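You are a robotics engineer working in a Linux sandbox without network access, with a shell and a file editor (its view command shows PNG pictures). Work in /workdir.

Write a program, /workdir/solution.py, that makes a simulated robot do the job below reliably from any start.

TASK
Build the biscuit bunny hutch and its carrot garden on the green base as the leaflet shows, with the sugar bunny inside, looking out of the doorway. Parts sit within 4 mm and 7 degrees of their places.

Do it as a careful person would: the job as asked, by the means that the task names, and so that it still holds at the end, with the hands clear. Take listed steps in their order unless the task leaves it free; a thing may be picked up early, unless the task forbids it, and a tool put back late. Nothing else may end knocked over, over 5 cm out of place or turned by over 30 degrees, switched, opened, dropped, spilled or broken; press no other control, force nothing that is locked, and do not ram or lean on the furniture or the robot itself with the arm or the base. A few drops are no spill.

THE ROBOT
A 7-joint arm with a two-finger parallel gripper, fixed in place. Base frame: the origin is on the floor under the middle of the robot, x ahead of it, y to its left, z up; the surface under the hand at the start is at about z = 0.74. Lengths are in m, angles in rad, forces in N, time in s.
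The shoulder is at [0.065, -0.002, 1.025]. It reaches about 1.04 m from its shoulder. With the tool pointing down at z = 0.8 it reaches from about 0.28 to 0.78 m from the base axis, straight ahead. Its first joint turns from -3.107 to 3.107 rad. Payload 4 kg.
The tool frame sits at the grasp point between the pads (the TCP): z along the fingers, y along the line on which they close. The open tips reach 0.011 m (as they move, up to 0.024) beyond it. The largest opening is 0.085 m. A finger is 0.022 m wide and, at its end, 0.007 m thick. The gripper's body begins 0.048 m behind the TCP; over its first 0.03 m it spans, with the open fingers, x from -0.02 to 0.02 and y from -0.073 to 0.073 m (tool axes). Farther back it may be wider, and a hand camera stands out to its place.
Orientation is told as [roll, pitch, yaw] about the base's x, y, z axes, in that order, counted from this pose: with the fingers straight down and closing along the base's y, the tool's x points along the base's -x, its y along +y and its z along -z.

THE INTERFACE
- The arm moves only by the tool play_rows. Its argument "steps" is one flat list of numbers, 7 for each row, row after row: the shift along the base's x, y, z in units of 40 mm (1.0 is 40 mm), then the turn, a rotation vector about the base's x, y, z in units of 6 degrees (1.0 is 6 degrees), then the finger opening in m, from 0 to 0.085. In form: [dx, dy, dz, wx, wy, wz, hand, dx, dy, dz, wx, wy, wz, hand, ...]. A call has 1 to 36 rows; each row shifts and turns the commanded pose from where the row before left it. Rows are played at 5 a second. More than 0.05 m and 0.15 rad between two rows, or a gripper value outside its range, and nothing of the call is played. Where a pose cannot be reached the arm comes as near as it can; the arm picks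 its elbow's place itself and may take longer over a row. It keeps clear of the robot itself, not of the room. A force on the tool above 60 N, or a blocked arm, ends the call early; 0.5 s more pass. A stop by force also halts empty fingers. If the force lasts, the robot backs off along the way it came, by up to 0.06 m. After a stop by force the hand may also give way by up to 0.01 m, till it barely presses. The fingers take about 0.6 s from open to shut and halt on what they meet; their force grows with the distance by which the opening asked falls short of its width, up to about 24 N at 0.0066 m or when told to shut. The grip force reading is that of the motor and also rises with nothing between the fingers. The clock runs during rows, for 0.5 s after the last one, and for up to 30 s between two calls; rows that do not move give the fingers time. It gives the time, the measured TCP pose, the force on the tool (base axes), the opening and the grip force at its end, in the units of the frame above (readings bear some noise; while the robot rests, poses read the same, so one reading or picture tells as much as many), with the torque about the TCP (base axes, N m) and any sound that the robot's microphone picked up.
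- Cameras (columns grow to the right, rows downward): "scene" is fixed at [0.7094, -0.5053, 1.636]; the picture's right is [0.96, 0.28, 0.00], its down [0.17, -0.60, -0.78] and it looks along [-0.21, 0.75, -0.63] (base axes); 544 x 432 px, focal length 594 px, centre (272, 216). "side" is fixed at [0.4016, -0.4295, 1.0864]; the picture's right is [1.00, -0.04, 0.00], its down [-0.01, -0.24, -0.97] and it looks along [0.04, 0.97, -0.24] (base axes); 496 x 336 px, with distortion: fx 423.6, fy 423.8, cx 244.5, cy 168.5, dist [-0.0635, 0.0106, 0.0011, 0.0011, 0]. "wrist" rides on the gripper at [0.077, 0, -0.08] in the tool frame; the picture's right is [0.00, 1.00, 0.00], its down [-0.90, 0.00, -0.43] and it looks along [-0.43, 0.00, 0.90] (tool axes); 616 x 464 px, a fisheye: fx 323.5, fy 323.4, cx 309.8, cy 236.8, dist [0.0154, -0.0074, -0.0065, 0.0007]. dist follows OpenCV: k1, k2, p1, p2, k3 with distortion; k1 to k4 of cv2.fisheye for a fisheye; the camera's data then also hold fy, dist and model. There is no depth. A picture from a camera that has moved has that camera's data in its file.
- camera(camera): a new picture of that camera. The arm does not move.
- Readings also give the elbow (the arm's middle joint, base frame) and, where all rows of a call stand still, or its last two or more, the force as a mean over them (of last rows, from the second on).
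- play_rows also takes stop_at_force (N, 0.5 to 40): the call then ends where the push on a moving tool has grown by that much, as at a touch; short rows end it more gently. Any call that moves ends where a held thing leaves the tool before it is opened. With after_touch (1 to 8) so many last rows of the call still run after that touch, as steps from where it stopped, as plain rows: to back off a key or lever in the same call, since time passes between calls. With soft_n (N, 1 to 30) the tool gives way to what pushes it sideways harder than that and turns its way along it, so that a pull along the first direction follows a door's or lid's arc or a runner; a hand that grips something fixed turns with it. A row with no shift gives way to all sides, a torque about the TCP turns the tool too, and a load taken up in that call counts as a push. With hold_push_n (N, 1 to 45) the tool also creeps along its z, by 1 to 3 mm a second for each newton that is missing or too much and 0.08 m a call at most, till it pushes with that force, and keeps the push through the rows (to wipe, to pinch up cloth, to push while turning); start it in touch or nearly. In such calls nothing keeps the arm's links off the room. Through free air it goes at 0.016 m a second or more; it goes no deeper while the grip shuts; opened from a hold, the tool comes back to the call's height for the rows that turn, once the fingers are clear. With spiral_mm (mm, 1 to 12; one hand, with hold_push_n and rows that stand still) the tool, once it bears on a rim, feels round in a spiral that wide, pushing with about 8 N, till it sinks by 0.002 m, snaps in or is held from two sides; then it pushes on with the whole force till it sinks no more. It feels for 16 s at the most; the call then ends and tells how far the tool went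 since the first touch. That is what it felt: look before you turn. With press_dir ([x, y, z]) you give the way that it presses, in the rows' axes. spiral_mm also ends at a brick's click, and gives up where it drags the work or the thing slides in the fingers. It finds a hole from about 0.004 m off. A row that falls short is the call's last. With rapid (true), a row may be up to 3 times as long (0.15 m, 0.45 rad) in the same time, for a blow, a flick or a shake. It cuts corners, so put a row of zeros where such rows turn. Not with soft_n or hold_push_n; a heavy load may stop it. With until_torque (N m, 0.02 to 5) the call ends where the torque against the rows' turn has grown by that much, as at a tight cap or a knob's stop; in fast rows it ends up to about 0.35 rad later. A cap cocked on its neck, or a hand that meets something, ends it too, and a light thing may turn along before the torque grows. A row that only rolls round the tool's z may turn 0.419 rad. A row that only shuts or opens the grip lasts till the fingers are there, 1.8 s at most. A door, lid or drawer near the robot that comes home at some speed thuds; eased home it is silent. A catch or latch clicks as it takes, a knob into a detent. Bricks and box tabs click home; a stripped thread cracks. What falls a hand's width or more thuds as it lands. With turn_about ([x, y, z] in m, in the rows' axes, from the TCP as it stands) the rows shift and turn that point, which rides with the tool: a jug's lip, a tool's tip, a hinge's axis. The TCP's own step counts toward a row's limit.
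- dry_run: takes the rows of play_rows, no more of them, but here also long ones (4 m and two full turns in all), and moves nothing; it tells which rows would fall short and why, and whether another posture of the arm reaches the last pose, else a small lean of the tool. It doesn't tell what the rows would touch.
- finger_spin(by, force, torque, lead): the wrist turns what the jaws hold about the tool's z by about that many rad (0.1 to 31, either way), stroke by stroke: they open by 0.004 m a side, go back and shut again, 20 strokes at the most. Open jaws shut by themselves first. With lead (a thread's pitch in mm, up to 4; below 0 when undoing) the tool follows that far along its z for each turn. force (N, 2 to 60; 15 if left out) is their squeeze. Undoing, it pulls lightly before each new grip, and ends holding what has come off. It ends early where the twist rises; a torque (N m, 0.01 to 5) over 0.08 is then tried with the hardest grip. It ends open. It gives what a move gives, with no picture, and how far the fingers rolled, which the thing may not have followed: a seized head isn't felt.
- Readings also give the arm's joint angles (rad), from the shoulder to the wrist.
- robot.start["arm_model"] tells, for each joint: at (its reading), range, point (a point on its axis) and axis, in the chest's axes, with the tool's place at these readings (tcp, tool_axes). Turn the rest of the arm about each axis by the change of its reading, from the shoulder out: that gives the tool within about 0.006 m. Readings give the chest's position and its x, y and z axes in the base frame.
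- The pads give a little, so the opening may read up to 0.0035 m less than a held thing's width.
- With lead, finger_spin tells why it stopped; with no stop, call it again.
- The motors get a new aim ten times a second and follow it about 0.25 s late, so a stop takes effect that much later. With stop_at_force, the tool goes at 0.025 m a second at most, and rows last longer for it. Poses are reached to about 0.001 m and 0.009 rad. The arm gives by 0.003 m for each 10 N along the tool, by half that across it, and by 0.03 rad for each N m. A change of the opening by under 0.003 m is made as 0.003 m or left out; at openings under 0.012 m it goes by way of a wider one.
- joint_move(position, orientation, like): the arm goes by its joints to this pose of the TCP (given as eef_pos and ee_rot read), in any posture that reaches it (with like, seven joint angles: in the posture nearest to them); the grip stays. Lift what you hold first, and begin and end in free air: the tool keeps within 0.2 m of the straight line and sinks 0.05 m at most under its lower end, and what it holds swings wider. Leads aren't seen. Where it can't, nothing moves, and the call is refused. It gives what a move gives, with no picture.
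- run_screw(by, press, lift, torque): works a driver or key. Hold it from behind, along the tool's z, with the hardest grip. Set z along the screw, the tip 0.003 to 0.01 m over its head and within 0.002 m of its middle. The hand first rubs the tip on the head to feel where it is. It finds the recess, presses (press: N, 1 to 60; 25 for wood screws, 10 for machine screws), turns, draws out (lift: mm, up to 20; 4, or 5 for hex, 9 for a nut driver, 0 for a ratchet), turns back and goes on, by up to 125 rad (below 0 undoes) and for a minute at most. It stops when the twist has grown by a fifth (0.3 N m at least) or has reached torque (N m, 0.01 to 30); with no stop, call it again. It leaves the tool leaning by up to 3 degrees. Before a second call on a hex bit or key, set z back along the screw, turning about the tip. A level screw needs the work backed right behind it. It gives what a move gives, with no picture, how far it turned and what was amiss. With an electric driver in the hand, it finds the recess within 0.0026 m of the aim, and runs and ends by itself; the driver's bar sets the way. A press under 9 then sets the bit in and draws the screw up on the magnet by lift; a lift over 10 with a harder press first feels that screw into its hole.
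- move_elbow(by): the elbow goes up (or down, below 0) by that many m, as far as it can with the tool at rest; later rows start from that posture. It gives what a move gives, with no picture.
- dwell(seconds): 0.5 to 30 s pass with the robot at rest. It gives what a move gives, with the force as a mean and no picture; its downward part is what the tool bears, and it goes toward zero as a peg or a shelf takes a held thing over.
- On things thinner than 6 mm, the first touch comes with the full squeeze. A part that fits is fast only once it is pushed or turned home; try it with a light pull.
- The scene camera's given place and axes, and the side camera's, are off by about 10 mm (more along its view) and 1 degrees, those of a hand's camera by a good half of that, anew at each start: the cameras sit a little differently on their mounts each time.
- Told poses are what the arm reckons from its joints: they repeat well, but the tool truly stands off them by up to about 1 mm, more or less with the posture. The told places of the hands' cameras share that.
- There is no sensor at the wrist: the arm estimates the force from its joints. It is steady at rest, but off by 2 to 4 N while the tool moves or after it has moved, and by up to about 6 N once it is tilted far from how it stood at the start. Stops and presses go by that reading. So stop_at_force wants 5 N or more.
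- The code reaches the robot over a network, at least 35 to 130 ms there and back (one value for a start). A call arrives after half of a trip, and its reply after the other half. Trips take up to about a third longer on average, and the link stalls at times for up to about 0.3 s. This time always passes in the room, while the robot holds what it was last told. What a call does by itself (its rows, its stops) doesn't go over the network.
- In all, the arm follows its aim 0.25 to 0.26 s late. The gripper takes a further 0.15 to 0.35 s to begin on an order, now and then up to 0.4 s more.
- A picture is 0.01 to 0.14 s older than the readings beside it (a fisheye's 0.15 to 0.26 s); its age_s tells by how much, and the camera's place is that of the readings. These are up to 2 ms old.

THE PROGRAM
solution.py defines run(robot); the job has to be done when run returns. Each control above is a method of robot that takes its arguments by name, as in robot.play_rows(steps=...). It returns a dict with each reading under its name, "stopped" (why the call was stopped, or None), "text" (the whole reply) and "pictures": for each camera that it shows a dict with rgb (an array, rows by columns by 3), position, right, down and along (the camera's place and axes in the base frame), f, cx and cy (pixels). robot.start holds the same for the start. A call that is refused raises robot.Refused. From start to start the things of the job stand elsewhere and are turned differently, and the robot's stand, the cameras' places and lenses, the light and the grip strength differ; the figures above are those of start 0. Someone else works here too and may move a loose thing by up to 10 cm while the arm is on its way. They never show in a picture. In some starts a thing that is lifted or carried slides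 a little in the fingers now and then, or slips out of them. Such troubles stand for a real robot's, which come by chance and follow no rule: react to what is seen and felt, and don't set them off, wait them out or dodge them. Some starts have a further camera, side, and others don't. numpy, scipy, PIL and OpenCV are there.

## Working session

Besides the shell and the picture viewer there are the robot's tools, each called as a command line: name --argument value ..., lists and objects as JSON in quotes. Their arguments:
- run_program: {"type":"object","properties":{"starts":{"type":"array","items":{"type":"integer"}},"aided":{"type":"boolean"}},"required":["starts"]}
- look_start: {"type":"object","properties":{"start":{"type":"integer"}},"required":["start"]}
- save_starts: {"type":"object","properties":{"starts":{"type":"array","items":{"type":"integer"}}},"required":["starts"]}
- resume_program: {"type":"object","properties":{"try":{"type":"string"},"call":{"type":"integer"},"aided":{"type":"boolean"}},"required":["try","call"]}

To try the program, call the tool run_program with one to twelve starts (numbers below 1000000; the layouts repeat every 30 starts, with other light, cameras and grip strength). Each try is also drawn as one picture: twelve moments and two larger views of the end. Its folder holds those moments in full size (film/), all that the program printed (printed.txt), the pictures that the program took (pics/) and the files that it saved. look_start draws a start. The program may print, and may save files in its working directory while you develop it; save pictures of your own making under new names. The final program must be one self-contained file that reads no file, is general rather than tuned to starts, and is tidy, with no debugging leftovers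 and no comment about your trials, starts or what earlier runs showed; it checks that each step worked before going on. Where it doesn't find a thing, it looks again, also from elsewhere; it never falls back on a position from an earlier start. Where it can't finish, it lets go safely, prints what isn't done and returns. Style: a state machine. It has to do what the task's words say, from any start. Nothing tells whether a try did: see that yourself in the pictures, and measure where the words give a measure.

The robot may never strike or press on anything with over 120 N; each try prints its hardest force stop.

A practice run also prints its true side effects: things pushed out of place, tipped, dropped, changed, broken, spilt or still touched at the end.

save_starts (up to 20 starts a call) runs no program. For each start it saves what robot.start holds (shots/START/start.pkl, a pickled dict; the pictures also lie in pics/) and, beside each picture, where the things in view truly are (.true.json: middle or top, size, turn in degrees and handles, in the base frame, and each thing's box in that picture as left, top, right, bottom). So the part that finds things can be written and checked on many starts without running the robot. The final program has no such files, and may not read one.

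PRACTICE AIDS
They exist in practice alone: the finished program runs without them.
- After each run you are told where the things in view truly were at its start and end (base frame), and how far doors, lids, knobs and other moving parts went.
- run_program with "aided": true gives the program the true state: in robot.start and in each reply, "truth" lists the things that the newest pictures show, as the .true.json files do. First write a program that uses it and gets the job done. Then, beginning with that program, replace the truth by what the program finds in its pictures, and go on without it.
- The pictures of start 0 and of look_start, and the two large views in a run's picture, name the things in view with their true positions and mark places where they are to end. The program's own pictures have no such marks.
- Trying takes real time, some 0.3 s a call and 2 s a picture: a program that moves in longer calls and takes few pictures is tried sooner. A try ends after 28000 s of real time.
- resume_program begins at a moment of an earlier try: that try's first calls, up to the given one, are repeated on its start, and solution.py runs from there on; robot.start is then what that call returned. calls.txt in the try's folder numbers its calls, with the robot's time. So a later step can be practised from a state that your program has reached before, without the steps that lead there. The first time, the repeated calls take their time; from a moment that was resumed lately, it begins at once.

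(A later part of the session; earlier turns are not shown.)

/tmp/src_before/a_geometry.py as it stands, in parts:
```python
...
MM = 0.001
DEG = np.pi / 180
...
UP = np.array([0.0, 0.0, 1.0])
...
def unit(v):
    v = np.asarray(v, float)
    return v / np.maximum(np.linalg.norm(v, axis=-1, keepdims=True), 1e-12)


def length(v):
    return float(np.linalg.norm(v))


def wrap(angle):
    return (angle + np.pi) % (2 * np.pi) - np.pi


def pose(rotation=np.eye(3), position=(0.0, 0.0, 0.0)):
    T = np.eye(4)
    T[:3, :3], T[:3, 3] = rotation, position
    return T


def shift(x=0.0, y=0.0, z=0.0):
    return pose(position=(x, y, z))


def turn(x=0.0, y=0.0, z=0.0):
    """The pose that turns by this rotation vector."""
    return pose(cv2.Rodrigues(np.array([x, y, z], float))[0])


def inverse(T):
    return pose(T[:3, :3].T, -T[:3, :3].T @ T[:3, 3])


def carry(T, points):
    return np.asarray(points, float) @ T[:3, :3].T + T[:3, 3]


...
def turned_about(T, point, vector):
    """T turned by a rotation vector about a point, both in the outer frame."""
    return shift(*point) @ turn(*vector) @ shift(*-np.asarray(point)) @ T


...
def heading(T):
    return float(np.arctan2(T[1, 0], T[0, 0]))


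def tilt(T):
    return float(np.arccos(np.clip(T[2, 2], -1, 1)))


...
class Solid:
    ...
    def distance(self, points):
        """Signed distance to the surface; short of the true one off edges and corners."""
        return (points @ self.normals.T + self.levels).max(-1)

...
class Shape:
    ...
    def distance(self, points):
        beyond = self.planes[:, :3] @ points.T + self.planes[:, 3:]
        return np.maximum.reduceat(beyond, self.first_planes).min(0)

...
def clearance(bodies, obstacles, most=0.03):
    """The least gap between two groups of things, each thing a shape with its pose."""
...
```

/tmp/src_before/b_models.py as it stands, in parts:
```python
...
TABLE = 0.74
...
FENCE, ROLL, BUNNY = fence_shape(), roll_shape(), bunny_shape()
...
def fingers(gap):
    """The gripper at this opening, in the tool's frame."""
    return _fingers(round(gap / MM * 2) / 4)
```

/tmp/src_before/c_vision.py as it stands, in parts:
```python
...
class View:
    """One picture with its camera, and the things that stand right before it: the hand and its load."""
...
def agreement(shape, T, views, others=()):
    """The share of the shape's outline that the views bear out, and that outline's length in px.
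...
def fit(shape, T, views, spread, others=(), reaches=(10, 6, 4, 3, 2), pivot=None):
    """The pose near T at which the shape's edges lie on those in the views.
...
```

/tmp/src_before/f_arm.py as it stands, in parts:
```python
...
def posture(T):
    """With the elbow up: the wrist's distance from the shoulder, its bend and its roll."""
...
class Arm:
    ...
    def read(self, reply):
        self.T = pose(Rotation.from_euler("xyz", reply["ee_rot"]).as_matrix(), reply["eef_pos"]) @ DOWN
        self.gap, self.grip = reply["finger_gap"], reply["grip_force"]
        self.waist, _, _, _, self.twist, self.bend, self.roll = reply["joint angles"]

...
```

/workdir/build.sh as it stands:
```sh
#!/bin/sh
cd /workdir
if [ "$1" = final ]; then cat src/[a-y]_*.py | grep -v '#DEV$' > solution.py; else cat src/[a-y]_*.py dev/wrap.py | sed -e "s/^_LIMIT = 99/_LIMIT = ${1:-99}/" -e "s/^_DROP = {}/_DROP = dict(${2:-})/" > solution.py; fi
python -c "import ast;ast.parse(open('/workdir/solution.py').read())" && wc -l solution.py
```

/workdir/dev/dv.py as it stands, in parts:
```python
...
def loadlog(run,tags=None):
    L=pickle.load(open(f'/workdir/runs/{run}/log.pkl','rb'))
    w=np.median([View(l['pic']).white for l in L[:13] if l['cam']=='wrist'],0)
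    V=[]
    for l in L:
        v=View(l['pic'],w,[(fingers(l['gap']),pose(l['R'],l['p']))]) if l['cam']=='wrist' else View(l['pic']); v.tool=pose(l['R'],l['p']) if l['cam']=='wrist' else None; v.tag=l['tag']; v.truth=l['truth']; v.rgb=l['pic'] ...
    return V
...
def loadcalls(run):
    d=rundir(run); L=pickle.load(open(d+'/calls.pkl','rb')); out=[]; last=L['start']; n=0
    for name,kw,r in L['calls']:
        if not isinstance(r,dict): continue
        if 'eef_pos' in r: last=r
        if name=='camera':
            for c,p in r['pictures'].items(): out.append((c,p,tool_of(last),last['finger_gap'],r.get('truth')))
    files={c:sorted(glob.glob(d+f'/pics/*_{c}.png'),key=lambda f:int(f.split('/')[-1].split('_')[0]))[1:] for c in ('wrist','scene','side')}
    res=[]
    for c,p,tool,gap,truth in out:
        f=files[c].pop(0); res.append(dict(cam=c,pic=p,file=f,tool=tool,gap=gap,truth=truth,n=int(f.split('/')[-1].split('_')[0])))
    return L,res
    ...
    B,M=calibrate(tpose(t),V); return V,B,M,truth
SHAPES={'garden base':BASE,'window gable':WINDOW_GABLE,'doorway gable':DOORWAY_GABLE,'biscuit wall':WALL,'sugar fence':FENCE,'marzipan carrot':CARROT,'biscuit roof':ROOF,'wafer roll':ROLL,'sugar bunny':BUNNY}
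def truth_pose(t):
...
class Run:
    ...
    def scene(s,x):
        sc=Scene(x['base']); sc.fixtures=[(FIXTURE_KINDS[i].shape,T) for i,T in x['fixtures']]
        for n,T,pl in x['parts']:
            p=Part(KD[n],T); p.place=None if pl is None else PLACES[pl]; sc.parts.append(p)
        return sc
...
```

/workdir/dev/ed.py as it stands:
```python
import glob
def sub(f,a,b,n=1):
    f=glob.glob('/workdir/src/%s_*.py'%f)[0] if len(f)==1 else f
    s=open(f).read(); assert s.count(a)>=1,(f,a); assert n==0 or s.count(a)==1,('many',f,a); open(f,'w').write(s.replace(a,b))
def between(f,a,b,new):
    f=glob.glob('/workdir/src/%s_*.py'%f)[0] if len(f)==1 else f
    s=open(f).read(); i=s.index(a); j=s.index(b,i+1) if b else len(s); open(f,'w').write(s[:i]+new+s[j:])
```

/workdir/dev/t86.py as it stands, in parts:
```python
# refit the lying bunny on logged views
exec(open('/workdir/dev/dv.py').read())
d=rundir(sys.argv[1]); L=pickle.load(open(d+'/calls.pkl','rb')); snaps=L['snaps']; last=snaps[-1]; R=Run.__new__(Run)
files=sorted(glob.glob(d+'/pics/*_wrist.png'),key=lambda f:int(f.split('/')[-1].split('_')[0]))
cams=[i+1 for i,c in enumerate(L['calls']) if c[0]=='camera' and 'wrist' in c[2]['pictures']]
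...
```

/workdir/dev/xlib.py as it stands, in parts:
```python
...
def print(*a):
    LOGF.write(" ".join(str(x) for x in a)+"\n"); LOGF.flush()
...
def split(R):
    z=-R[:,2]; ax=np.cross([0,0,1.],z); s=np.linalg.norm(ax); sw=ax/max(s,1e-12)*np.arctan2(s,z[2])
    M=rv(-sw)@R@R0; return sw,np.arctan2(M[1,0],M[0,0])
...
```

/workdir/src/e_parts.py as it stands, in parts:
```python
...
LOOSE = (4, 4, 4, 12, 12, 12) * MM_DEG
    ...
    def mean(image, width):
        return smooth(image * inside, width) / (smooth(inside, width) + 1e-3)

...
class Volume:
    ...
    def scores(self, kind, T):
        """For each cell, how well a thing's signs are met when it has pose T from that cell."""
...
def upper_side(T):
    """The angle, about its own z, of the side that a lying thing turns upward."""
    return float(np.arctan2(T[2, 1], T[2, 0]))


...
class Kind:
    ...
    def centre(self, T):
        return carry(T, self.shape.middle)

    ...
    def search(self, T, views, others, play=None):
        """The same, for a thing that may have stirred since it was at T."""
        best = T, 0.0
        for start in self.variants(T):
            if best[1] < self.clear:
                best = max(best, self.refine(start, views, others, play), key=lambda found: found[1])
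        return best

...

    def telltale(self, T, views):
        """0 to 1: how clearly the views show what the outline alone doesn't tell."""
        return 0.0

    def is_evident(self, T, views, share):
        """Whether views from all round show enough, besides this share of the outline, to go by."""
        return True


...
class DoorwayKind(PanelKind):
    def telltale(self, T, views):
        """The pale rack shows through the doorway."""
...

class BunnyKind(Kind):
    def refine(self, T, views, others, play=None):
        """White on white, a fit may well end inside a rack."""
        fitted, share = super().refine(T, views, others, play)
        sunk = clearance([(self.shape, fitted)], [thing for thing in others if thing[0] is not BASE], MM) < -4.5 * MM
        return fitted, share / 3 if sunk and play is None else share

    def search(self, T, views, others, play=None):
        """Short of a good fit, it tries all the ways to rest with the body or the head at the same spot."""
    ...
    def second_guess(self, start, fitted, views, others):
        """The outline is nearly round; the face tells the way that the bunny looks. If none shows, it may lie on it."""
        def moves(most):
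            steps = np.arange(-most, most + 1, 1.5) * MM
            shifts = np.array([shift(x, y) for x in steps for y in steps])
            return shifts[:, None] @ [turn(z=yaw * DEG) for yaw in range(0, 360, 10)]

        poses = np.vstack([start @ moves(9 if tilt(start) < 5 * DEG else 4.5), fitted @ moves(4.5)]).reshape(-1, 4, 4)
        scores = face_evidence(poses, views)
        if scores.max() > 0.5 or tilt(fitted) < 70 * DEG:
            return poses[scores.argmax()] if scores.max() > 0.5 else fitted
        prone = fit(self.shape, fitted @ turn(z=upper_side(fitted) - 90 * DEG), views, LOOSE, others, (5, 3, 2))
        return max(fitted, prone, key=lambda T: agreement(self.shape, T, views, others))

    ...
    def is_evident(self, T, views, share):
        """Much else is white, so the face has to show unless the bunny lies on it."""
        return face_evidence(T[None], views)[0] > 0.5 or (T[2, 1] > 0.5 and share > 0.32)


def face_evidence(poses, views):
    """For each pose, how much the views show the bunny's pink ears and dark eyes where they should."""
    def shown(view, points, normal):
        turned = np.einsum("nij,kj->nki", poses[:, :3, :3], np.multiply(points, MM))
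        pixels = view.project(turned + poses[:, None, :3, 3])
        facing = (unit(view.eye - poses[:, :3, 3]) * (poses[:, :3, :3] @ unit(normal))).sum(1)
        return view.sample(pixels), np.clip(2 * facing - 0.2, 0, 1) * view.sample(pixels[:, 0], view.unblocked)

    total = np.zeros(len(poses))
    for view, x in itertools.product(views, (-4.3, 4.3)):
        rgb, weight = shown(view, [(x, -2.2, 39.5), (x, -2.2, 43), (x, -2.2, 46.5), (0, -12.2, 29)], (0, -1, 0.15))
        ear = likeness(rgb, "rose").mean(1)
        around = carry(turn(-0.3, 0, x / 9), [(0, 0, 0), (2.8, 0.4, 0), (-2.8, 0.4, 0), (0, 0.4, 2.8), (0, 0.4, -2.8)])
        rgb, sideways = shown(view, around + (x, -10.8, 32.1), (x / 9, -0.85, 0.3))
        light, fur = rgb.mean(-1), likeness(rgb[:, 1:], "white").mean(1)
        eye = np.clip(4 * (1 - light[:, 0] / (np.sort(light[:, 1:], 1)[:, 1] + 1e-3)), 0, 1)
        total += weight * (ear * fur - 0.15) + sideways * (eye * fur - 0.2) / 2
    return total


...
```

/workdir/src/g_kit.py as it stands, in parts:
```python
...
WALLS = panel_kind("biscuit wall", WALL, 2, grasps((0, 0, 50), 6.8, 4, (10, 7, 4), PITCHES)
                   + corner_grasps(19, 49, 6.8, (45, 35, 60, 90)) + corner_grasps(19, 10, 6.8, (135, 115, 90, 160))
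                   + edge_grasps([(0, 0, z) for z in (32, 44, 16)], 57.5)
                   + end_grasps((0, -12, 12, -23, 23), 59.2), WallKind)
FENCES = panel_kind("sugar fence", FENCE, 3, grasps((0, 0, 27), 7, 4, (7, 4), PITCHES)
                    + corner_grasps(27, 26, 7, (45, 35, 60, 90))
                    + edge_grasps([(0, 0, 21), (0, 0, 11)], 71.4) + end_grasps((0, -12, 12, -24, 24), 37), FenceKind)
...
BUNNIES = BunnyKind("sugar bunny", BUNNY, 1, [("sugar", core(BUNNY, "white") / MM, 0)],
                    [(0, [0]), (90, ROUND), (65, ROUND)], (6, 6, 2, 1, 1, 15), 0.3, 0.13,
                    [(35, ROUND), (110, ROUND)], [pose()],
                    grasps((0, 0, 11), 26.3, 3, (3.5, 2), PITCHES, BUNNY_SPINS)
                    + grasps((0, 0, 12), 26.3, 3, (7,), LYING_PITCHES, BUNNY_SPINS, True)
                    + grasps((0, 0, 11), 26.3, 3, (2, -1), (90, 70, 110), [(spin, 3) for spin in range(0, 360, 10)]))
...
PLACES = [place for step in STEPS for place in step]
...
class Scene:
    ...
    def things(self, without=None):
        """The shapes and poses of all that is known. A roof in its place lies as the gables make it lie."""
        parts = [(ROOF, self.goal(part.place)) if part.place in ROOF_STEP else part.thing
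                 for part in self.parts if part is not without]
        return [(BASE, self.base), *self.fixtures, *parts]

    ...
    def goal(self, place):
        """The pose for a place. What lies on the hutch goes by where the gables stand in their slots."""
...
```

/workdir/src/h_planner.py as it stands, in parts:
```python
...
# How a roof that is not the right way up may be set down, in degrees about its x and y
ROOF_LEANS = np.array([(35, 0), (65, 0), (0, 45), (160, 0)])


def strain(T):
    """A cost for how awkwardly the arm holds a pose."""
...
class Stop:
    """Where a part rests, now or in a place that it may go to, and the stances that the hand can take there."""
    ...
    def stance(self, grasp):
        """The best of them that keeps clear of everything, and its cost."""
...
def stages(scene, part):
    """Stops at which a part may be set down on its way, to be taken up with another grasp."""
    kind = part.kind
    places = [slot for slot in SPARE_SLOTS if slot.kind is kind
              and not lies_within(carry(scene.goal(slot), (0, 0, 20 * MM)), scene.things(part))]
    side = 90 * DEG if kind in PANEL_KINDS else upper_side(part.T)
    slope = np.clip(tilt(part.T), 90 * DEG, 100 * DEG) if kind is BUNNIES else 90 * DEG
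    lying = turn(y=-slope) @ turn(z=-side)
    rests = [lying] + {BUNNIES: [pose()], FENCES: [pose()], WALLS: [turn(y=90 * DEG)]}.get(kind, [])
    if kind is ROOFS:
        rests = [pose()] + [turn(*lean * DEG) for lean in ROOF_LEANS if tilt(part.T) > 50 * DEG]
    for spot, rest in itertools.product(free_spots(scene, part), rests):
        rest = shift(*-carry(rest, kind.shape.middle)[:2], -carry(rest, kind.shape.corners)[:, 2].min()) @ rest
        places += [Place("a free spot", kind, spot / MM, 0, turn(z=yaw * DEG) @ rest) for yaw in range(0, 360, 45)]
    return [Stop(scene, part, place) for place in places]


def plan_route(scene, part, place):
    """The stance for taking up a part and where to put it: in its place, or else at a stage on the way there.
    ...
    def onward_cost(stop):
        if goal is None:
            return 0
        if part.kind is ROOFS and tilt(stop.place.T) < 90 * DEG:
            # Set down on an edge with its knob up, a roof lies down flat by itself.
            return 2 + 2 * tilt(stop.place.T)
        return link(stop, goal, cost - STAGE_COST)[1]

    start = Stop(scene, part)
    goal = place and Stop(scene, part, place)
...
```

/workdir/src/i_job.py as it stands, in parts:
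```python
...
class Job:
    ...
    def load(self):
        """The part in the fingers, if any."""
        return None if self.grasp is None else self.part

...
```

View /workdir/view/b.png

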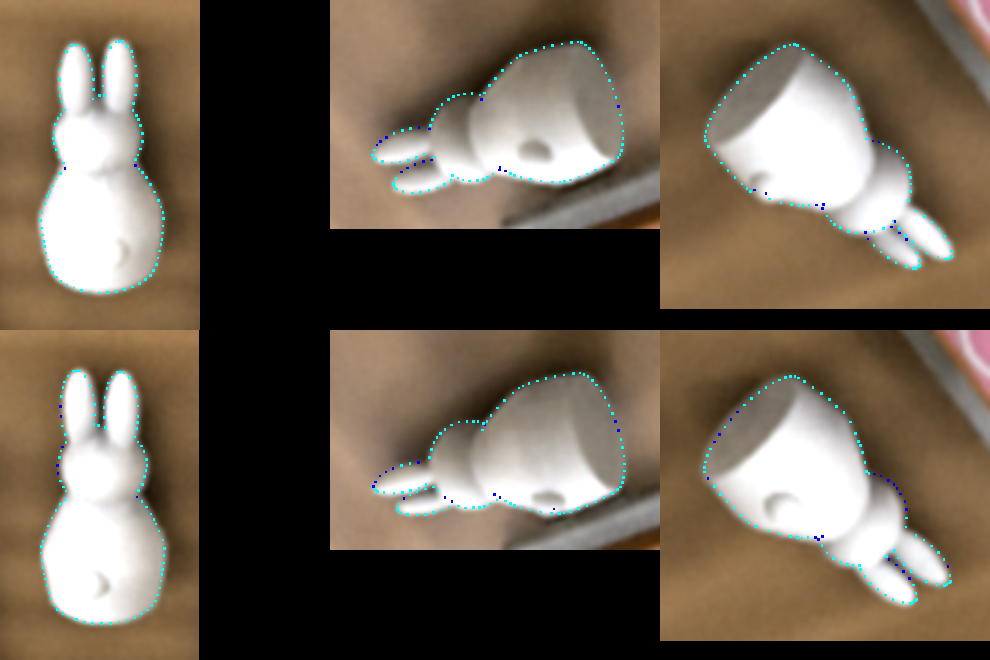

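```bash
cd /workdir; export OMP_NUM_THREADS=1; python3 - <<'E'
exec(open('dev/ed.py').read())
between('e','        if scores.max() > 0.5 or tilt(fitted) < 70 * DEG:','    def telltale(self, T, views):\n        return np.clip(face','''        best = poses[scores.argmax()] if scores.max() > 0.5 else fitted
        if tilt(fitted) < 70 * DEG:
            return best
        prone = fitted @ turn(z=upper_side(fitted) - 90 * DEG)
        fits = [fit(self.shape, T, views, LOOSE / 2, others, (4, 3, 2)) for T in (best, prone)]
        return max(fits, key=lambda T: agreement(self.shape, T, views, others)[0] + self.telltale(T, views))

''')
sub('e','''tells the way that the bunny looks. If none shows, it may lie on it."""''','''tells the way that the bunny looks, unless it lies on it."""''')
E
cat > dev/t85.py <<'E'
# refit the lying bunny on logged views: old and new second guess against the truth
exec(open('/workdir/dev/dv.py').read())
import os,re
src=open('/tmp/src_before/e_parts.py').read(); i=src.index('class BunnyKind'); ns=dict(globals()); exec(src[i:src.index('def face_evidence')],ns)
OLDG,NEWG=ns['BunnyKind'].second_guess,BunnyKind.second_guess
for d in sum((sorted(glob.glob('/workdir/runs/'+p)) for p in sys.argv[1:]),[]):
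    if not os.path.exists(d+'/calls.pkl'): continue
    L=pickle.load(open(d+'/calls.pkl','rb')); snaps=L['snaps']; last=snaps[-1]; R=Run.__new__(Run)
    files=sorted(glob.glob(d+'/pics/*_wrist.png'),key=lambda f:int(f.split('/')[-1].split('_')[0]))
    cams=[i+1 for i,c in enumerate(L['calls']) if c[0]=='camera' and 'wrist' in c[2]['pictures']]
    if len(files)<len(cams): continue
    files=dict(zip(cams,files[len(files)-len(cams):]))
    def view(x):
        r=L['calls'][x['call']-1][2]; p=dict(r['pictures']['wrist']); p['rgb']=np.array(Image.open(files[x['call']]).convert('RGB'))
        v=View(p,last['white'],[(fingers(x['gap']),x['tool'])]); v.T=v.told@last['mount']; v.truth=r.get('truth'); return v
    for i,a in enumerate(snaps):
        if a['what']=='state' and a['state']=='locate' and a['parts'][a['part']][0]=='sugar bunny' and tilt(a['parts'][a['part']][1])>40*DEG:
            vs=[]
            for x in snaps[i+1:]:
                if x['what']=='state': break
                vs.append(view(x))
            tr=[t for v in vs for t in v.truth or [] if t['name']=='sugar bunny']
            sc=R.scene(a); p=sc.parts[a['part']]; out=[]
            if tr and length(p.centre-tr[0]['centre'])>.04: continue
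            for g in (OLDG,NEWG):
                BunnyKind.second_guess=g
                T,share=BUNNIES.search(p.T,vs,sc.things(p))
                out.append('%.2f up%4.0f y%4s %s'%(share,upper_side(T)/DEG,'%.0f'%(wrap(heading(T)-tr[0]['yaw']*DEG)/DEG) if tr else '?','ok' if BUNNIES.is_evident(T,vs,share) else 'NO'))
            print(d.split('/')[-1][:3],d[-3:],a['call'],'t%s'%(tr[0]['tilt'] if tr else '?'),' | '.join(out),flush=True)
E
timeout 575 python3 dev/t85.py '036_*' '02[0-7]_*' '019_*'
```

```text
036 328 42 t100 0.54 up 138 y  19 ok | 0.73 up  80 y   0 ok
036 328 56 t100 0.51 up 150 y  27 NO | 0.73 up  79 y   0 ok
036 328 98 t100 0.40 up-153 y 171 NO | 0.74 up  81 y   1 ok
036 328 145 t100 0.40 up  62 y -18 ok | 0.73 up  80 y   0 ok
036 328 155 t100 0.39 up  59 y -19 ok | 0.71 up  80 y   0 ok
036 328 182 t100 0.64 up  60 y  -4 ok | 0.73 up  82 y  -0 ok
036 328 209 t100 0.73 up  79 y   0 ok | 0.73 up  79 y   0 ok
036 328 234 t100 0.71 up  78 y  -0 ok | 0.71 up  79 y  -0 ok
036 328 261 t100 0.73 up  89 y  -0 ok | 0.73 up  90 y  -0 ok
036 328 286 t100 0.72 up 101 y  -0 ok | 0.72 up 102 y   0 ok
036 328 313 t100 0.42 up -18 y-151 NO | 0.72 up  99 y   0 ok
036 328 353 t100 0.42 up -26 y-162 NO | 0.73 up  99 y   0 ok
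036 328 445 t100 0.42 up -17 y-152 NO | 0.74 up  99 y   0 ok
036 328 492 t100 0.72 up  96 y  -0 ok | 0.72 up  96 y  -0 ok
036 328 520 t100 0.73 up 101 y  -0 ok | 0.74 up 102 y  -0 ok
036 328 548 t100 0.52 up  44 y -17 ok | 0.73 up  97 y   0 ok
036 328 576 t100 0.52 up  51 y  -7 ok | 0.70 up 100 y  -0 ok
020 218 127 t? 0.00 up  95 y   ? NO | 0.00 up  95 y   ? NO
020 225 30 t0 0.11 up -68 y 167 ok | 0.11 up -68 y 167 ok
020 225 63 t0 0.14 up -99 y-152 ok | 0.14 up -97 y-152 ok
021 232 85 t99 0.65 up 179 y  -4 ok | 0.65 up 179 y  -4 ok
021 232 125 t99 0.67 up 179 y  -5 ok | 0.67 up 179 y  -5 ok
021 232 164 t99 0.68 up 179 y  -3 ok | 0.68 up 179 y  -3 ok
021 232 203 t99 0.67 up 179 y  -9 ok | 0.68 up 178 y -11 ok
021 232 242 t99 0.66 up 180 y  -0 ok | 0.66 up 180 y  -0 ok
021 232 281 t99 0.65 up 180 y  -1 ok | 0.66 up 180 y  -3 ok
021 232 320 t99 0.67 up 179 y  -3 ok | 0.66 up 179 y  -3 ok
021 236 85 t98 0.58 up  27 y   6 NO | 0.58 up  27 y   6 NO
021 236 111 t100 0.52 up  13 y   5 ok | 0.52 up  13 y   5 ok
021 236 281 t94 0.34 up -88 y  -1 ok | 0.34 up -88 y  -1 ok
021 236 357 t94 0.32 up -89 y  -0 ok | 0.33 up -88 y  -1 ok
021 240 69 t63 0.48 up  79 y  -0 ok | 0.48 up  79 y  -0 ok
021 240 85 t64 0.46 up  80 y  -0 ok | 0.46 up  80 y  -0 ok
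021 240 126 t64 0.47 up  79 y   0 ok | 0.47 up  79 y   0 ok
022 247 30 t73 0.47 up-142 y  -2 ok | 0.47 up-142 y  -1 ok
022 249 121 t100 0.64 up 108 y   0 ok | 0.64 up 108 y   0 ok
022 252 85 t81 0.62 up-100 y  -0 ok | 0.62 up-101 y  -0 ok
022 252 110 t100 0.60 up-101 y   0 ok | 0.60 up-101 y   0 ok
022 252 126 t100 0.59 up-101 y   0 ok | 0.59 up-101 y   0 ok
022 252 141 t100 0.57 up-101 y   1 ok | 0.57 up-100 y   1 ok
022 252 157 t100 0.60 up-101 y   0 ok | 0.59 up-101 y   0 ok
022 252 172 t100 0.59 up-101 y   0 ok | 0.59 up-101 y   0 ok
023 261 83 t71 0.46 up-178 y  -5 ok | 0.46 up-178 y  -5 ok
019 rt0 30 t63 0.47 up  80 y  -1 ok | 0.47 up  80 y  -1 ok
019 rt7 30 t73 0.45 up-141 y  -2 ok | 0.46 up-143 y  -1 ok
```

```bash
cd /workdir; export OMP_NUM_THREADS=1; python3 - <<'E'
exec(open('dev/ed.py').read())
sub('e','''        """Much else is white, so the face has to show unless the bunny lies on it."""
        return face_evidence(T[None], views)[0] > 0.5 or (T[2, 1] > 0.5 and share > 0.32)
''','''        """Much else is white, so the face has to show unless the bunny lies on it, or lies and fits very well."""
        least = 0.32 if T[2, 1] > 0.5 else 0.5 if T[2, 2] < 0.5 else np.inf
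        return share > least or face_evidence(T[None], views)[0] > 0.5
''')
E
cat > dev/t87.py <<'E'
# how many stages does a fallen bunny take
exec(open('/workdir/dev/dv.py').read())
import os,multiprocessing as mp
def settle(T,level):
    if tilt(T)<20*DEG: return T
    z=T[:3,2]; S=turned_about(T,BUNNIES.centre(T),unit(np.cross(UP,z))*(99.5*DEG-tilt(T)))
    return shift(z=level-1.9*MM-carry(S,BUNNY.corners)[:,2].min())@S
def work(job):
    d,seed=job; rng=np.random.default_rng(seed); R=Run.__new__(Run)
    a=[x for x in pickle.load(open(d+'/calls.pkl','rb'))['snaps'] if x['state']=='choose'][0]; sc=R.scene(a)
    p=[p for p in sc.parts if p.kind is BUNNIES][0]; up=rng.choice([80,100,90,-100,-80,179,5])
    while True:
        p.T=settle(sc.base@shift(rng.uniform(-.25,.36),rng.uniform(-.22,.03),0)@turn(z=rng.uniform(0,7))@turn(y=-90*DEG)@turn(z=-up*DEG),TABLE)
        if clearance([p.thing],sc.things(p),.01)>.006: break
    out='%s up%4d at %4.0f %4.0f:'%(d[-3:],up,*carry(inverse(sc.base),p.centre)[:2]*1e3)
    for n in range(6):
        s,to=plan_route(sc,p,PLACES[0])
        if s is None: return out+' NONE'
        e=Stop(sc,p,to).stance(s.grasp)[0]; out+=' %s%.0f/%.0f b%.1f'%('G' if to is PLACES[0] else 'U' if tilt(to.T)<.3 else 'L',180-tilt(s.held)/DEG,180-tilt(e.held)/DEG,min(posture(s.held)[1],posture(e.held)[1]))
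        if to is PLACES[0] or tilt(to.T)<.3: return out
        sc.stages.append(to); G=sc.goal(to); p.T=settle(G,carry(G,BUNNY.corners)[:,2].min())
    return out+' LOOP'
ds=[d for d in sorted(glob.glob('/workdir/runs/02[0-3]_*')) if os.path.exists(d+'/calls.pkl')]
with mp.Pool(2) as P:
    for r in P.imap(work,[(d,i) for i,d in enumerate(ds[:int(sys.argv[1])])]): print(r,flush=True)
E
timeout 570 python3 dev/t87.py 44
```

```text
213 up 179 at  303 -223: L11/10 b0.6 L11/10 b1.2 L11/10 b1.2 L11/11 b1.2 L11/11 b1.2 L11/11 b1.2 LOOP
214 up-100 at  306 -193: U60/40 b-1.1
215 up 179 at  364  -58: L10/10 b0.6 L10/10 b0.6 U60/40 b-1.1
216 up 179 at -170  -55: L21/21 b0.3 U60/40 b-1.0
218 up 179 at  326 -103: L11/11 b0.5 L10/10 b1.0 L10/10 b0.8 L10/10 b0.8 L10/10 b0.8 L10/10 b0.8 LOOP
220 up -80 at -242 -224: L11/11 b0.8 U60/40 b-1.0
221 up-100 at  352  -36: L14/14 b0.6 L11/11 b0.7 G60/40 b-1.1
222 up   5 at  341 -189: L27/27 b0.8 L18/18 b1.1 L18/18 b1.1 L18/18 b1.1 L18/18 b1.1 L18/18 b1.1 LOOP
223 up 179 at  313  -56: L10/10 b0.4 L11/10 b0.9 L11/11 b0.9 L11/11 b0.9 L11/11 b0.9 L11/11 b0.9 LOOP
224 up  90 at  336 -215: L10/10 b0.6 U60/40 b-1.1
225 up 179 at  240 -184: L13/13 b0.7 L10/10 b0.5 L10/10 b0.5 L10/10 b0.5 L10/10 b0.5 L10/10 b0.5 LOOP
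227 up  80 at -162   41: L14/14 b1.0 U50/50 b0.9
230 up -80 at -204   11: NONE
231 up   5 at  337  -62: L12/11 b0.6 L12/11 b1.1 L12/12 b0.8 L14/14 b1.0 L12/12 b1.1 L12/12 b0.8 LOOP
232 up 100 at -179 -218: L11/11 b0.5 L11/11 b0.4 L11/11 b0.4 L11/11 b0.4 L11/11 b0.4 L11/11 b0.4 LOOP
233 up   5 at  299 -213: L12/12 b0.4 L12/12 b0.4 L12/12 b0.4 L12/12 b0.4 L12/12 b0.4 L12/12 b0.4 LOOP
234 up-100 at  104 -211: L14/14 b0.3 U50/50 b1.0
235 up 179 at  358 -104: U60/40 b-1.0
236 up   5 at  205 -222: L14/14 b0.9 L11/11 b0.6 L11/11 b0.6 L11/11 b0.6 L11/11 b0.6 L11/11 b0.6 LOOP
237 up -80 at  341 -118: NONE
238 up   5 at  377  -47: NONE
239 up  90 at -182   45: L18/18 b0.7 U60/40 b-1.1
240 up 179 at  128 -222: L11/11 b0.7 L10/10 b0.5 L10/10 b0.5 L10/10 b0.5 L10/10 b0.5 L10/10 b0.5 LOOP
241 up  80 at  207 -190: L31/31 b-0.3 U50/50 b0.9multiprocessing.pool.RemoteTraceback: 
"""
Traceback (most recent call last):
  File "/workdir/dev/t87.py", line 10, in work
    a=[x for x in pickle.load(open(d+'/calls.pkl','rb'))['snaps'] if x['state']=='choose'][0]; sc=R.scene(a)
      ~~~~~~~~~~~~~~~~~~~~~~~~~~~~~~~~~~~~~~~~~~~~~~~~~~~~~~~~~~~~~~~~~~~~~~~~~~~~~~~~~~~~^^^
IndexError: list index out of range
"""

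The above exception was the direct cause of the following exception:

Traceback (most recent call last):
  File "/workdir/dev/t87.py", line 25, in <module>
    for r in P.imap(work,[(d,i) for i,d in enumerate(ds[:int(sys.argv[1])])]): print(r,flush=True)
             ~~~~~~^^^^^^^^^^^^^^^^^^^^^^^^^^^^^^^^^^^^^^^^^^^^^^^^^^^^^^^^^^
IndexError: list index out of range
```

```bash
cd /workdir; export OMP_NUM_THREADS=1; grep -n "def bunny_shape" -A12 src/b_models.py; python3 - <<'E'
exec(open('dev/ed.py').read())
sub('h','''    rests = [lying] + {BUNNIES: [pose()], FENCES: [pose()], WALLS: [turn(y=90 * DEG)]}.get(kind, [])
''','''    leaning = turn(y=-BUNNY_LEAN) @ turn(z=-side)
    rests = [lying] + {BUNNIES: [pose(), leaning], FENCES: [pose()], WALLS: [turn(y=90 * DEG)]}.get(kind, [])
''')
sub('h','''ROOF_LEANS = np.array([(35, 0), (65, 0), (0, 45), (160, 0)])
''','''ROOF_LEANS = np.array([(35, 0), (65, 0), (0, 45), (160, 0)])
# Set down at this lean, the bunny rocks onto its foot by itself
BUNNY_LEAN = 20 * DEG
''')
sub('h','''            return 2 + 2 * tilt(stop.place.T)
''','''            return 2 + 2 * tilt(stop.place.T)
        if part.kind is BUNNIES and np.isclose(tilt(stop.place.T), BUNNY_LEAN):
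            return 1
''')
s=open('dev/t87.py').read()
s=s.replace("if tilt(T)<20*DEG","if tilt(T)<25*DEG").replace("'U' if tilt(to.T)<.3","'U' if tilt(to.T)<.1 else 'R' if tilt(to.T)<.5").replace("or tilt(to.T)<.3","or tilt(to.T)<.5").replace("if os.path.exists(d+'/calls.pkl')]","if os.path.exists(d+'/calls.pkl') and 'choose' in open(d+'/dev.txt').read()]")
open('dev/t87.py','w').write(s)
exec(open('/workdir/dev/dv.py').read())
g=np.stack(np.meshgrid(*(np.arange(a,b,.0007) for a,b in zip(BUNNY.low,BUNNY.high))),-1).reshape(-1,3)
ins=np.min([x.distance(g) for x in BUNNY.solids],0)<0; c=g[ins].mean(0); print('com',c*1e3)
for up in (90,-90,0):
    print(up,[round(float((carry(T,c)[2]-carry(T,BUNNY.corners)[:,2].min())*1e3),1) for t in range(0,120,10) for T in [turn(y=-t*DEG)@turn(z=-up*DEG)]])
E
timeout 540 python3 dev/t87.py 36
```

```text
62:def bunny_shape():
63-    """The bunny looks along its -y."""
64-    solids = [Solid(lathe([(12, 0), (13, 5.8), (13.3, 11.5), (11.6, 16.2), (9.6, 20.1), (6.3, 24)]), "white"),
65-              Solid(egg((0, -2.5, 29.6), (9.2, 9.2, 8.3)), "white"),
66-              Solid(egg((0, 12, 9.3), (3.2, 3.2, 3.2), 4, 8), "white"),
67-              Solid(egg((0, -11.9, 29), (1.5, 0.5, 1.2), 3, 6), "rose")]
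68-    for x in (-4.3, 4.3):
69-        eye = carry(turn(-0.3, 0, x / 9), egg((0, 0, 0), (1.3, 0.3, 1.3), 3, 8)) + (x, -10.6, 32.1)
70-        solids += [Solid(egg((x, -0.3, 43), (3.6, 1.6, 8.4), 6, 8), "white"),
71-                   Solid(egg((x, -2.1, 43), (1.8, 0.3, 6), 5, 6), "rose"), Solid(eye, "dark")]
72-    return Shape(solids, creases=False)
73-
74-
com [ 0.   -0.5  15.52]
90 [15.5, 17.3, 18.5, 19.1, 19.2, 18.7, 17.6, 16.0, 13.9, 12.6, 14.1, 15.9]
-90 [15.5, 17.4, 18.8, 19.6, 19.8, 19.4, 18.5, 16.9, 16.4, 15.3, 14.2, 12.8]
0 [15.5, 17.3, 18.6, 19.4, 19.5, 19.1, 18.0, 16.5, 14.4, 13.1, 12.6, 17.8]
213 up 179 at  303 -223: R31/50 b0.8
214 up-100 at  306 -193: R30/50 b0.4
215 up 179 at  364  -58: L10/10 b0.8 R50/30 b0.5
216 up 179 at -170  -55: R31/50 b0.5
218 up 179 at  326 -103: L11/11 b0.5 R50/30 b0.8
220 up -80 at -242 -224: R50/30 b0.9
221 up-100 at  352  -36: R31/50 b1.2
222 up   5 at  341 -189: L27/27 b0.8 R30/50 b0.4
223 up 179 at  313  -56: R30/50 b0.4
224 up  90 at  336 -215: R40/40 b0.7
225 up 179 at  240 -184: R31/50 b1.0
227 up  80 at -162   41: L14/14 b1.0 R50/30 b0.9
230 up -80 at -204   11: L14/14 b0.4 R50/30 b0.7
231 up   5 at  337  -62: R30/50 b0.9
232 up 100 at -179 -218: R31/50 b1.0
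233 up   5 at  299 -213: R50/31 b0.6
234 up-100 at  104 -211: R31/50 b0.7
235 up 179 at  358 -104: R31/50 b0.6
236 up   5 at  205 -222: L14/14 b0.9 R50/30 b1.0
237 up -80 at  341 -118: NONE
238 up   5 at  377  -47: L14/14 b0.5 R50/30 b1.2
239 up  90 at -182   45: L18/18 b0.7 R50/30 b0.9
240 up 179 at  128 -222: R50/30 b0.9
241 up  80 at  207 -190: L31/31 b1.1 R50/30 b1.3
243 up  90 at  317  -37: R50/30 b0.8
244 up-100 at  230 -215: R31/50 b0.5
245 up   5 at -156 -105: R30/50 b0.5
246 up  80 at  324 -160: R50/30 b0.8
247 up -80 at  354 -217: R31/50 b0.6
248 up   5 at  346   -4: L11/11 b0.4 R50/30 b0.9
249 up  80 at  302 -159: R31/50 b1.5
250 up-100 at  139 -219: R30/50 b0.5
251 up   5 at  313 -190: NONE
252 up   5 at  263 -202: R30/50 b0.8
253 up  80 at  329 -202: R31/50 b0.7
242 up  80 at -165 -219: R50/30 b1.0
```

```bash
cd /workdir; ./build.sh 1 "bunny=1,most=1,seed=5"; cat dev/ov.sh
```

```text
2565 solution.py
#!/bin/sh
for r in /workdir/runs/$1*; do printf "== %s: " ${r#*start}; grep -E "SETBACK|FORCED|^reseat" $r/dev.txt | sed -e 's/ *SETBACK //' -e 's/the //g' -e 's/marzipan //; s/biscuit //; s/sugar //; s/wafer //' -e 's/forced: held.*//' -e 's/stopped in row [0-9]*: //' -e 's/held thing left.*/SLIP/' -e 's/^reseat.*/reseat/' -e 's/is not yet in its place/staged/; s/there is no \(.*\) to be had/no \1/; s/cannot be taken/stuck/; s/  */ /g' | cut -c1-50 | grep . | uniq -c | awk '{n=$1; $1=""; printf "%s%s;", $0, (n>1?" x" n:"")}' | cut -c1-${2:-330}; done
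```

run_program --starts '[28,0,7,13,22,26]' --aided true

```text
start 28: the program ran to its end; ended at 256 s after 116 calls; force stops 0; side effects: none; picture: runs/037_start28/film.png
truly, at the start (base frame, m): garden base middle [0.307, 0.589, 0.748], turned -43.0 degrees; window gable middle [0.137, 0.788, 0.792], turned -36.0 degrees; doorway gable middle [0.108, 0.748, 0.792], turned -36.0 degrees; biscuit wall middle [0.079, 0.707, 0.774], turned -36.0 degrees; biscuit wall middle [0.049, 0.667, 0.774], turned -36.0 degrees; sugar fence middle [0.483, 0.426, 0.763], turned -48.0 degrees; sugar fence middle [0.455, 0.401, 0.763], turned -48.0 degrees; sugar fence middle [0.426, 0.376, 0.763], turned -48.0 degrees; marzipan carrot middle [0.308, 0.422, 0.768], turned 126.0 degrees; marzipan carrot middle [0.21, 0.381, 0.763], turned 148.0 degrees; marzipan carrot middle [0.461, 0.289, 0.763], turned -32.0 degrees; marzipan carrot middle [0.586, 0.339, 0.763], turned -179.0 degrees; biscuit roof middle [0.152, 0.548, 0.757], turned -45.0 degrees; biscuit roof middle [0.212, 0.488, 0.757], turned -45.0 degrees; wafer roll middle [0.26, 0.441, 0.751], turned -45.0 degrees; sugar bunny middle [0.523, 0.235, 0.765], turned -90.0 degrees
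truly, at the end (base frame, m): garden base middle [0.307, 0.589, 0.748], turned -43.0 degrees; window gable middle [0.137, 0.788, 0.792], turned -36.0 degrees; doorway gable middle [0.108, 0.748, 0.792], turned -36.0 degrees; biscuit wall middle [0.079, 0.707, 0.774], turned -36.0 degrees; biscuit wall middle [0.049, 0.667, 0.774], turned -36.0 degrees; sugar fence middle [0.483, 0.426, 0.763], turned -48.0 degrees; sugar fence middle [0.455, 0.401, 0.763], turned -48.0 degrees; sugar fence middle [0.426, 0.376, 0.763], turned -48.0 degrees; marzipan carrot middle [0.308, 0.422, 0.768], turned 126.0 degrees; marzipan carrot middle [0.21, 0.381, 0.763], turned 148.0 degrees; marzipan carrot middle [0.461, 0.289, 0.763], turned -32.0 degrees; marzipan carrot middle [0.586, 0.339, 0.763], turned -179.0 degrees; biscuit roof middle [0.152, 0.548, 0.757], turned -45.0 degrees; biscuit roof middle [0.212, 0.488, 0.757], turned -45.0 degrees; wafer roll middle [0.26, 0.441, 0.751], turned -45.0 degrees; sugar bunny middle [0.259, 0.626, 0.775], turned -44.0 degrees

start 0: the program ran to its end; ended at 2008 s after 751 calls; force stops 0; side effects: none; picture: runs/037_start0/film.png
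truly, at the start (base frame, m): garden base middle [0.47, 0.513, 0.748], turned -45.0 degrees; window gable middle [0.318, 0.679, 0.792], turned -41.0 degrees; doorway gable middle [0.285, 0.641, 0.792], turned -41.0 degrees; biscuit wall middle [0.252, 0.603, 0.774], turned -41.0 degrees; biscuit wall middle [0.219, 0.566, 0.774], turned -41.0 degrees; sugar fence middle [0.661, 0.378, 0.763], turned -45.0 degrees; sugar fence middle [0.634, 0.351, 0.763], turned -45.0 degrees; sugar fence middle [0.607, 0.325, 0.763], turned -45.0 degrees; marzipan carrot middle [0.563, 0.385, 0.763], turned -120.0 degrees; marzipan carrot middle [0.768, 0.367, 0.763], turned -140.0 degrees; marzipan carrot middle [0.426, 0.372, 0.768], turned 110.0 degrees; marzipan carrot middle [0.607, 0.193, 0.763], turned -137.0 degrees; biscuit roof middle [0.31, 0.483, 0.757], turned 139.0 degrees; biscuit roof middle [0.361, 0.416, 0.757], turned -43.0 degrees; wafer roll middle [0.519, 0.197, 0.746], turned -123.0 degrees; sugar bunny middle [0.507, 0.313, 0.761], turned 49.0 degrees
truly, at the end (base frame, m): garden base middle [0.47, 0.513, 0.748], turned -45.0 degrees; window gable middle [0.318, 0.679, 0.792], turned -41.0 degrees; doorway gable middle [0.285, 0.641, 0.792], turned -41.0 degrees; biscuit wall middle [0.252, 0.603, 0.774], turned -41.0 degrees; biscuit wall middle [0.219, 0.566, 0.774], turned -41.0 degrees; sugar fence middle [0.661, 0.378, 0.763], turned -45.0 degrees; sugar fence middle [0.634, 0.351, 0.763], turned -45.0 degrees; sugar fence middle [0.607, 0.325, 0.763], turned -45.0 degrees; marzipan carrot middle [0.563, 0.385, 0.763], turned -120.0 degrees; marzipan carrot middle [0.768, 0.367, 0.763], turned -140.0 degrees; marzipan carrot middle [0.426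, 0.372, 0.768], turned 110.0 degrees; marzipan carrot middle [0.607, 0.193, 0.763], turned -137.0 degrees; biscuit roof middle [0.31, 0.483, 0.757], turned 139.0 degrees; biscuit roof middle [0.361, 0.416, 0.757], turned -43.0 degrees; wafer roll middle [0.519, 0.197, 0.746], turned -123.0 degrees; sugar bunny middle [0.332, 0.58, 0.751], turned 117.0 degrees
Giving up: there is no sugar bunny to be had.
Not in place: the bunny, the window gable, a side wall, a side wall, the doorway gable, a roof, a roof, the wafer roll, a carrot, a carrot, a carrot, a carrot, a fence, a fence, a fence

start 7: the program ran to its end; ended at 326 s after 147 calls; force stops 0; side effects: none; picture: runs/037_start7/film.png
truly, at the start (base frame, m): garden base middle [0.416, 0.494, 0.748], turned -46.0 degrees; window gable middle [0.251, 0.668, 0.792], turned -52.0 degrees; doorway gable middle [0.212, 0.637, 0.792], turned -52.0 degrees; biscuit wall middle [0.172, 0.606, 0.774], turned -52.0 degrees; biscuit wall middle [0.133, 0.575, 0.774], turned -52.0 degrees; sugar fence middle [0.623, 0.316, 0.763], turned -46.0 degrees; sugar fence middle [0.595, 0.29, 0.763], turned -46.0 degrees; sugar fence middle [0.568, 0.264, 0.763], turned -46.0 degrees; marzipan carrot middle [0.648, 0.197, 0.763], turned 17.0 degrees; marzipan carrot middle [0.692, 0.202, 0.763], turned -115.0 degrees; marzipan carrot middle [0.619, 0.164, 0.763], turned 73.0 degrees; marzipan carrot middle [0.512, 0.297, 0.763], turned 176.0 degrees; biscuit roof middle [0.249, 0.433, 0.757], turned -44.0 degrees; biscuit roof middle [0.31, 0.374, 0.757], turned -44.0 degrees; wafer roll middle [0.355, 0.311, 0.751], turned -43.0 degrees; sugar bunny middle [0.472, 0.266, 0.758], turned -107.0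 degrees
truly, at the end (base frame, m): garden base middle [0.416, 0.494, 0.748], turned -46.0 degrees; window gable middle [0.251, 0.668, 0.792], turned -52.0 degrees; doorway gable middle [0.212, 0.637, 0.792], turned -52.0 degrees; biscuit wall middle [0.172, 0.606, 0.774], turned -52.0 degrees; biscuit wall middle [0.133, 0.575, 0.774], turned -52.0 degrees; sugar fence middle [0.623, 0.316, 0.763], turned -46.0 degrees; sugar fence middle [0.595, 0.29, 0.763], turned -46.0 degrees; sugar fence middle [0.568, 0.264, 0.763], turned -46.0 degrees; marzipan carrot middle [0.648, 0.197, 0.763], turned 17.0 degrees; marzipan carrot middle [0.692, 0.202, 0.763], turned -115.0 degrees; marzipan carrot middle [0.619, 0.164, 0.763], turned 73.0 degrees; marzipan carrot middle [0.512, 0.297, 0.763], turned 176.0 degrees; biscuit roof middle [0.249, 0.433, 0.757], turned -44.0 degrees; biscuit roof middle [0.31, 0.374, 0.757], turned -44.0 degrees; wafer roll middle [0.355, 0.311, 0.751], turned -43.0 degrees; sugar bunny middle [0.371, 0.534, 0.775], turned -46.0 degrees

start 13: the program ran to its end; ended at 559 s after 236 calls; force stops 0; side effects: none; picture: runs/037_start13/film.png
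truly, at the start (base frame, m): garden base middle [0.4, 0.513, 0.748], turned -45.0 degrees; window gable middle [0.248, 0.714, 0.792], turned -42.0 degrees; doorway gable middle [0.215, 0.676, 0.792], turned -42.0 degrees; biscuit wall middle [0.182, 0.639, 0.774], turned -42.0 degrees; biscuit wall middle [0.148, 0.602, 0.774], turned -42.0 degrees; sugar fence middle [0.59, 0.378, 0.763], turned -45.0 degrees; sugar fence middle [0.564, 0.351, 0.763], turned -45.0 degrees; sugar fence middle [0.537, 0.325, 0.763], turned -45.0 degrees; marzipan carrot middle [0.475, 0.359, 0.763], turned -40.0 degrees; marzipan carrot middle [0.534, 0.178, 0.763], turned -20.0 degrees; marzipan carrot middle [0.415, 0.218, 0.763], turned 109.0 degrees; marzipan carrot middle [0.696, 0.331, 0.763], turned -96.0 degrees; biscuit roof middle [0.144, 0.481, 0.755], turned 53.0 degrees; biscuit roof middle [0.283, 0.417, 0.757], turned -45.0 degrees; wafer roll middle [0.235, 0.516, 0.751], turned -102.0 degrees; sugar bunny middle [0.385, 0.252, 0.765], turned 168.0 degrees
truly, at the end (base frame, m): garden base middle [0.4, 0.513, 0.748], turned -45.0 degrees; window gable middle [0.248, 0.714, 0.792], turned -42.0 degrees; doorway gable middle [0.215, 0.676, 0.792], turned -42.0 degrees; biscuit wall middle [0.182, 0.639, 0.774], turned -42.0 degrees; biscuit wall middle [0.148, 0.602, 0.774], turned -42.0 degrees; sugar fence middle [0.59, 0.378, 0.763], turned -45.0 degrees; sugar fence middle [0.564, 0.351, 0.763], turned -45.0 degrees; sugar fence middle [0.537, 0.325, 0.763], turned -45.0 degrees; marzipan carrot middle [0.475, 0.359, 0.763], turned -40.0 degrees; marzipan carrot middle [0.534, 0.178, 0.763], turned -20.0 degrees; marzipan carrot middle [0.415, 0.218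, 0.763], turned 109.0 degrees; marzipan carrot middle [0.696, 0.331, 0.763], turned -96.0 degrees; biscuit roof middle [0.144, 0.481, 0.755], turned 53.0 degrees; biscuit roof middle [0.283, 0.417, 0.757], turned -45.0 degrees; wafer roll middle [0.235, 0.516, 0.751], turned -102.0 degrees; sugar bunny middle [0.354, 0.552, 0.775], turned -43.0 degrees

start 22: the program ran to its end; ended at 285 s after 126 calls; force stops 0; side effects: none; picture: runs/037_start22/film.png
truly, at the start (base frame, m): garden base middle [0.433, 0.477, 0.748], turned -48.0 degrees; window gable middle [0.284, 0.636, 0.792], turned -65.0 degrees; doorway gable middle [0.239, 0.615, 0.792], turned -65.0 degrees; biscuit wall middle [0.194, 0.593, 0.774], turned -65.0 degrees; biscuit wall middle [0.149, 0.572, 0.774], turned -65.0 degrees; sugar fence middle [0.607, 0.325, 0.763], turned -43.0 degrees; sugar fence middle [0.581, 0.297, 0.763], turned -43.0 degrees; sugar fence middle [0.555, 0.269, 0.763], turned -43.0 degrees; marzipan carrot middle [0.601, 0.16, 0.763], turned -155.0 degrees; marzipan carrot middle [0.758, 0.423, 0.763], turned -172.0 degrees; marzipan carrot middle [0.414, 0.192, 0.763], turned -24.0 degrees; marzipan carrot middle [0.691, 0.208, 0.763], turned 99.0 degrees; biscuit roof middle [0.258, 0.442, 0.757], turned -45.0 degrees; biscuit roof middle [0.318, 0.382, 0.757], turned -45.0 degrees; wafer roll middle [0.366, 0.334, 0.751], turned -45.0 degrees; sugar bunny middle [0.389, 0.242, 0.77], turned -175.0 degrees
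truly, at the end (base frame, m): garden base middle [0.433, 0.477, 0.748], turned -48.0 degrees; window gable middle [0.284, 0.636, 0.792], turned -65.0 degrees; doorway gable middle [0.239, 0.615, 0.792], turned -65.0 degrees; biscuit wall middle [0.194, 0.593, 0.774], turned -65.0 degrees; biscuit wall middle [0.149, 0.572, 0.774], turned -65.0 degrees; sugar fence middle [0.607, 0.325, 0.763], turned -43.0 degrees; sugar fence middle [0.581, 0.297, 0.763], turned -43.0 degrees; sugar fence middle [0.555, 0.269, 0.763], turned -43.0 degrees; marzipan carrot middle [0.601, 0.16, 0.763], turned -155.0 degrees; marzipan carrot middle [0.758, 0.423, 0.763], turned -172.0 degrees; marzipan carrot middle [0.414, 0.192, 0.763], turned -24.0 degrees; marzipan carrot middle [0.691, 0.208, 0.763], turned 99.0 degrees; biscuit roof middle [0.258, 0.442, 0.757], turned -45.0 degrees; biscuit roof middle [0.318, 0.382, 0.757], turned -45.0 degrees; wafer roll middle [0.366, 0.334, 0.751], turned -45.0 degrees; sugar bunny middle [0.39, 0.518, 0.775], turned -42.0 degrees

start 26: the program ran to its end; ended at 634 s after 256 calls; force stops 0; side effects: none; picture: runs/037_start26/film.png
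truly, at the start (base frame, m): garden base middle [0.478, 0.496, 0.748], turned -49.0 degrees; window gable middle [0.327, 0.683, 0.792], turned -74.0 degrees; doorway gable middle [0.279, 0.669, 0.792], turned -74.0 degrees; biscuit wall middle [0.23, 0.656, 0.774], turned -74.0 degrees; biscuit wall middle [0.182, 0.643, 0.774], turned -74.0 degrees; sugar fence middle [0.65, 0.36, 0.763], turned -46.0 degrees; sugar fence middle [0.622, 0.334, 0.763], turned -46.0 degrees; sugar fence middle [0.595, 0.307, 0.763], turned -46.0 degrees; marzipan carrot middle [0.607, 0.146, 0.763], turned -126.0 degrees; marzipan carrot middle [0.641, 0.189, 0.763], turned 44.0 degrees; marzipan carrot middle [0.41, 0.317, 0.768], turned -38.0 degrees; marzipan carrot middle [0.452, 0.245, 0.763], turned 164.0 degrees; biscuit roof middle [0.153, 0.529, 0.752], turned -130.0 degrees; biscuit roof middle [0.356, 0.385, 0.757], turned 47.0 degrees; wafer roll middle [0.264, 0.458, 0.751], turned 132.0 degrees; sugar bunny middle [0.712, 0.216, 0.765], turned 81.0 degrees
truly, at the end (base frame, m): garden base middle [0.478, 0.496, 0.748], turned -49.0 degrees; window gable middle [0.327, 0.683, 0.792], turned -74.0 degrees; doorway gable middle [0.279, 0.669, 0.792], turned -74.0 degrees; biscuit wall middle [0.23, 0.656, 0.774], turned -74.0 degrees; biscuit wall middle [0.182, 0.643, 0.774], turned -74.0 degrees; sugar fence middle [0.65, 0.36, 0.763], turned -46.0 degrees; sugar fence middle [0.622, 0.334, 0.763], turned -46.0 degrees; sugar fence middle [0.595, 0.307, 0.763], turned -46.0 degrees; marzipan carrot middle [0.607, 0.146, 0.763], turned -126.0 degrees; marzipan carrot middle [0.641, 0.189, 0.763], turned 44.0 degrees; marzipan carrot middle [0.41, 0.317, 0.768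], turned -38.0 degrees; marzipan carrot middle [0.452, 0.245, 0.763], turned 164.0 degrees; biscuit roof middle [0.153, 0.529, 0.752], turned -130.0 degrees; biscuit roof middle [0.356, 0.385, 0.757], turned 47.0 degrees; wafer roll middle [0.264, 0.458, 0.751], turned 132.0 degrees; sugar bunny middle [0.435, 0.537, 0.775], turned -48.0 degrees
```

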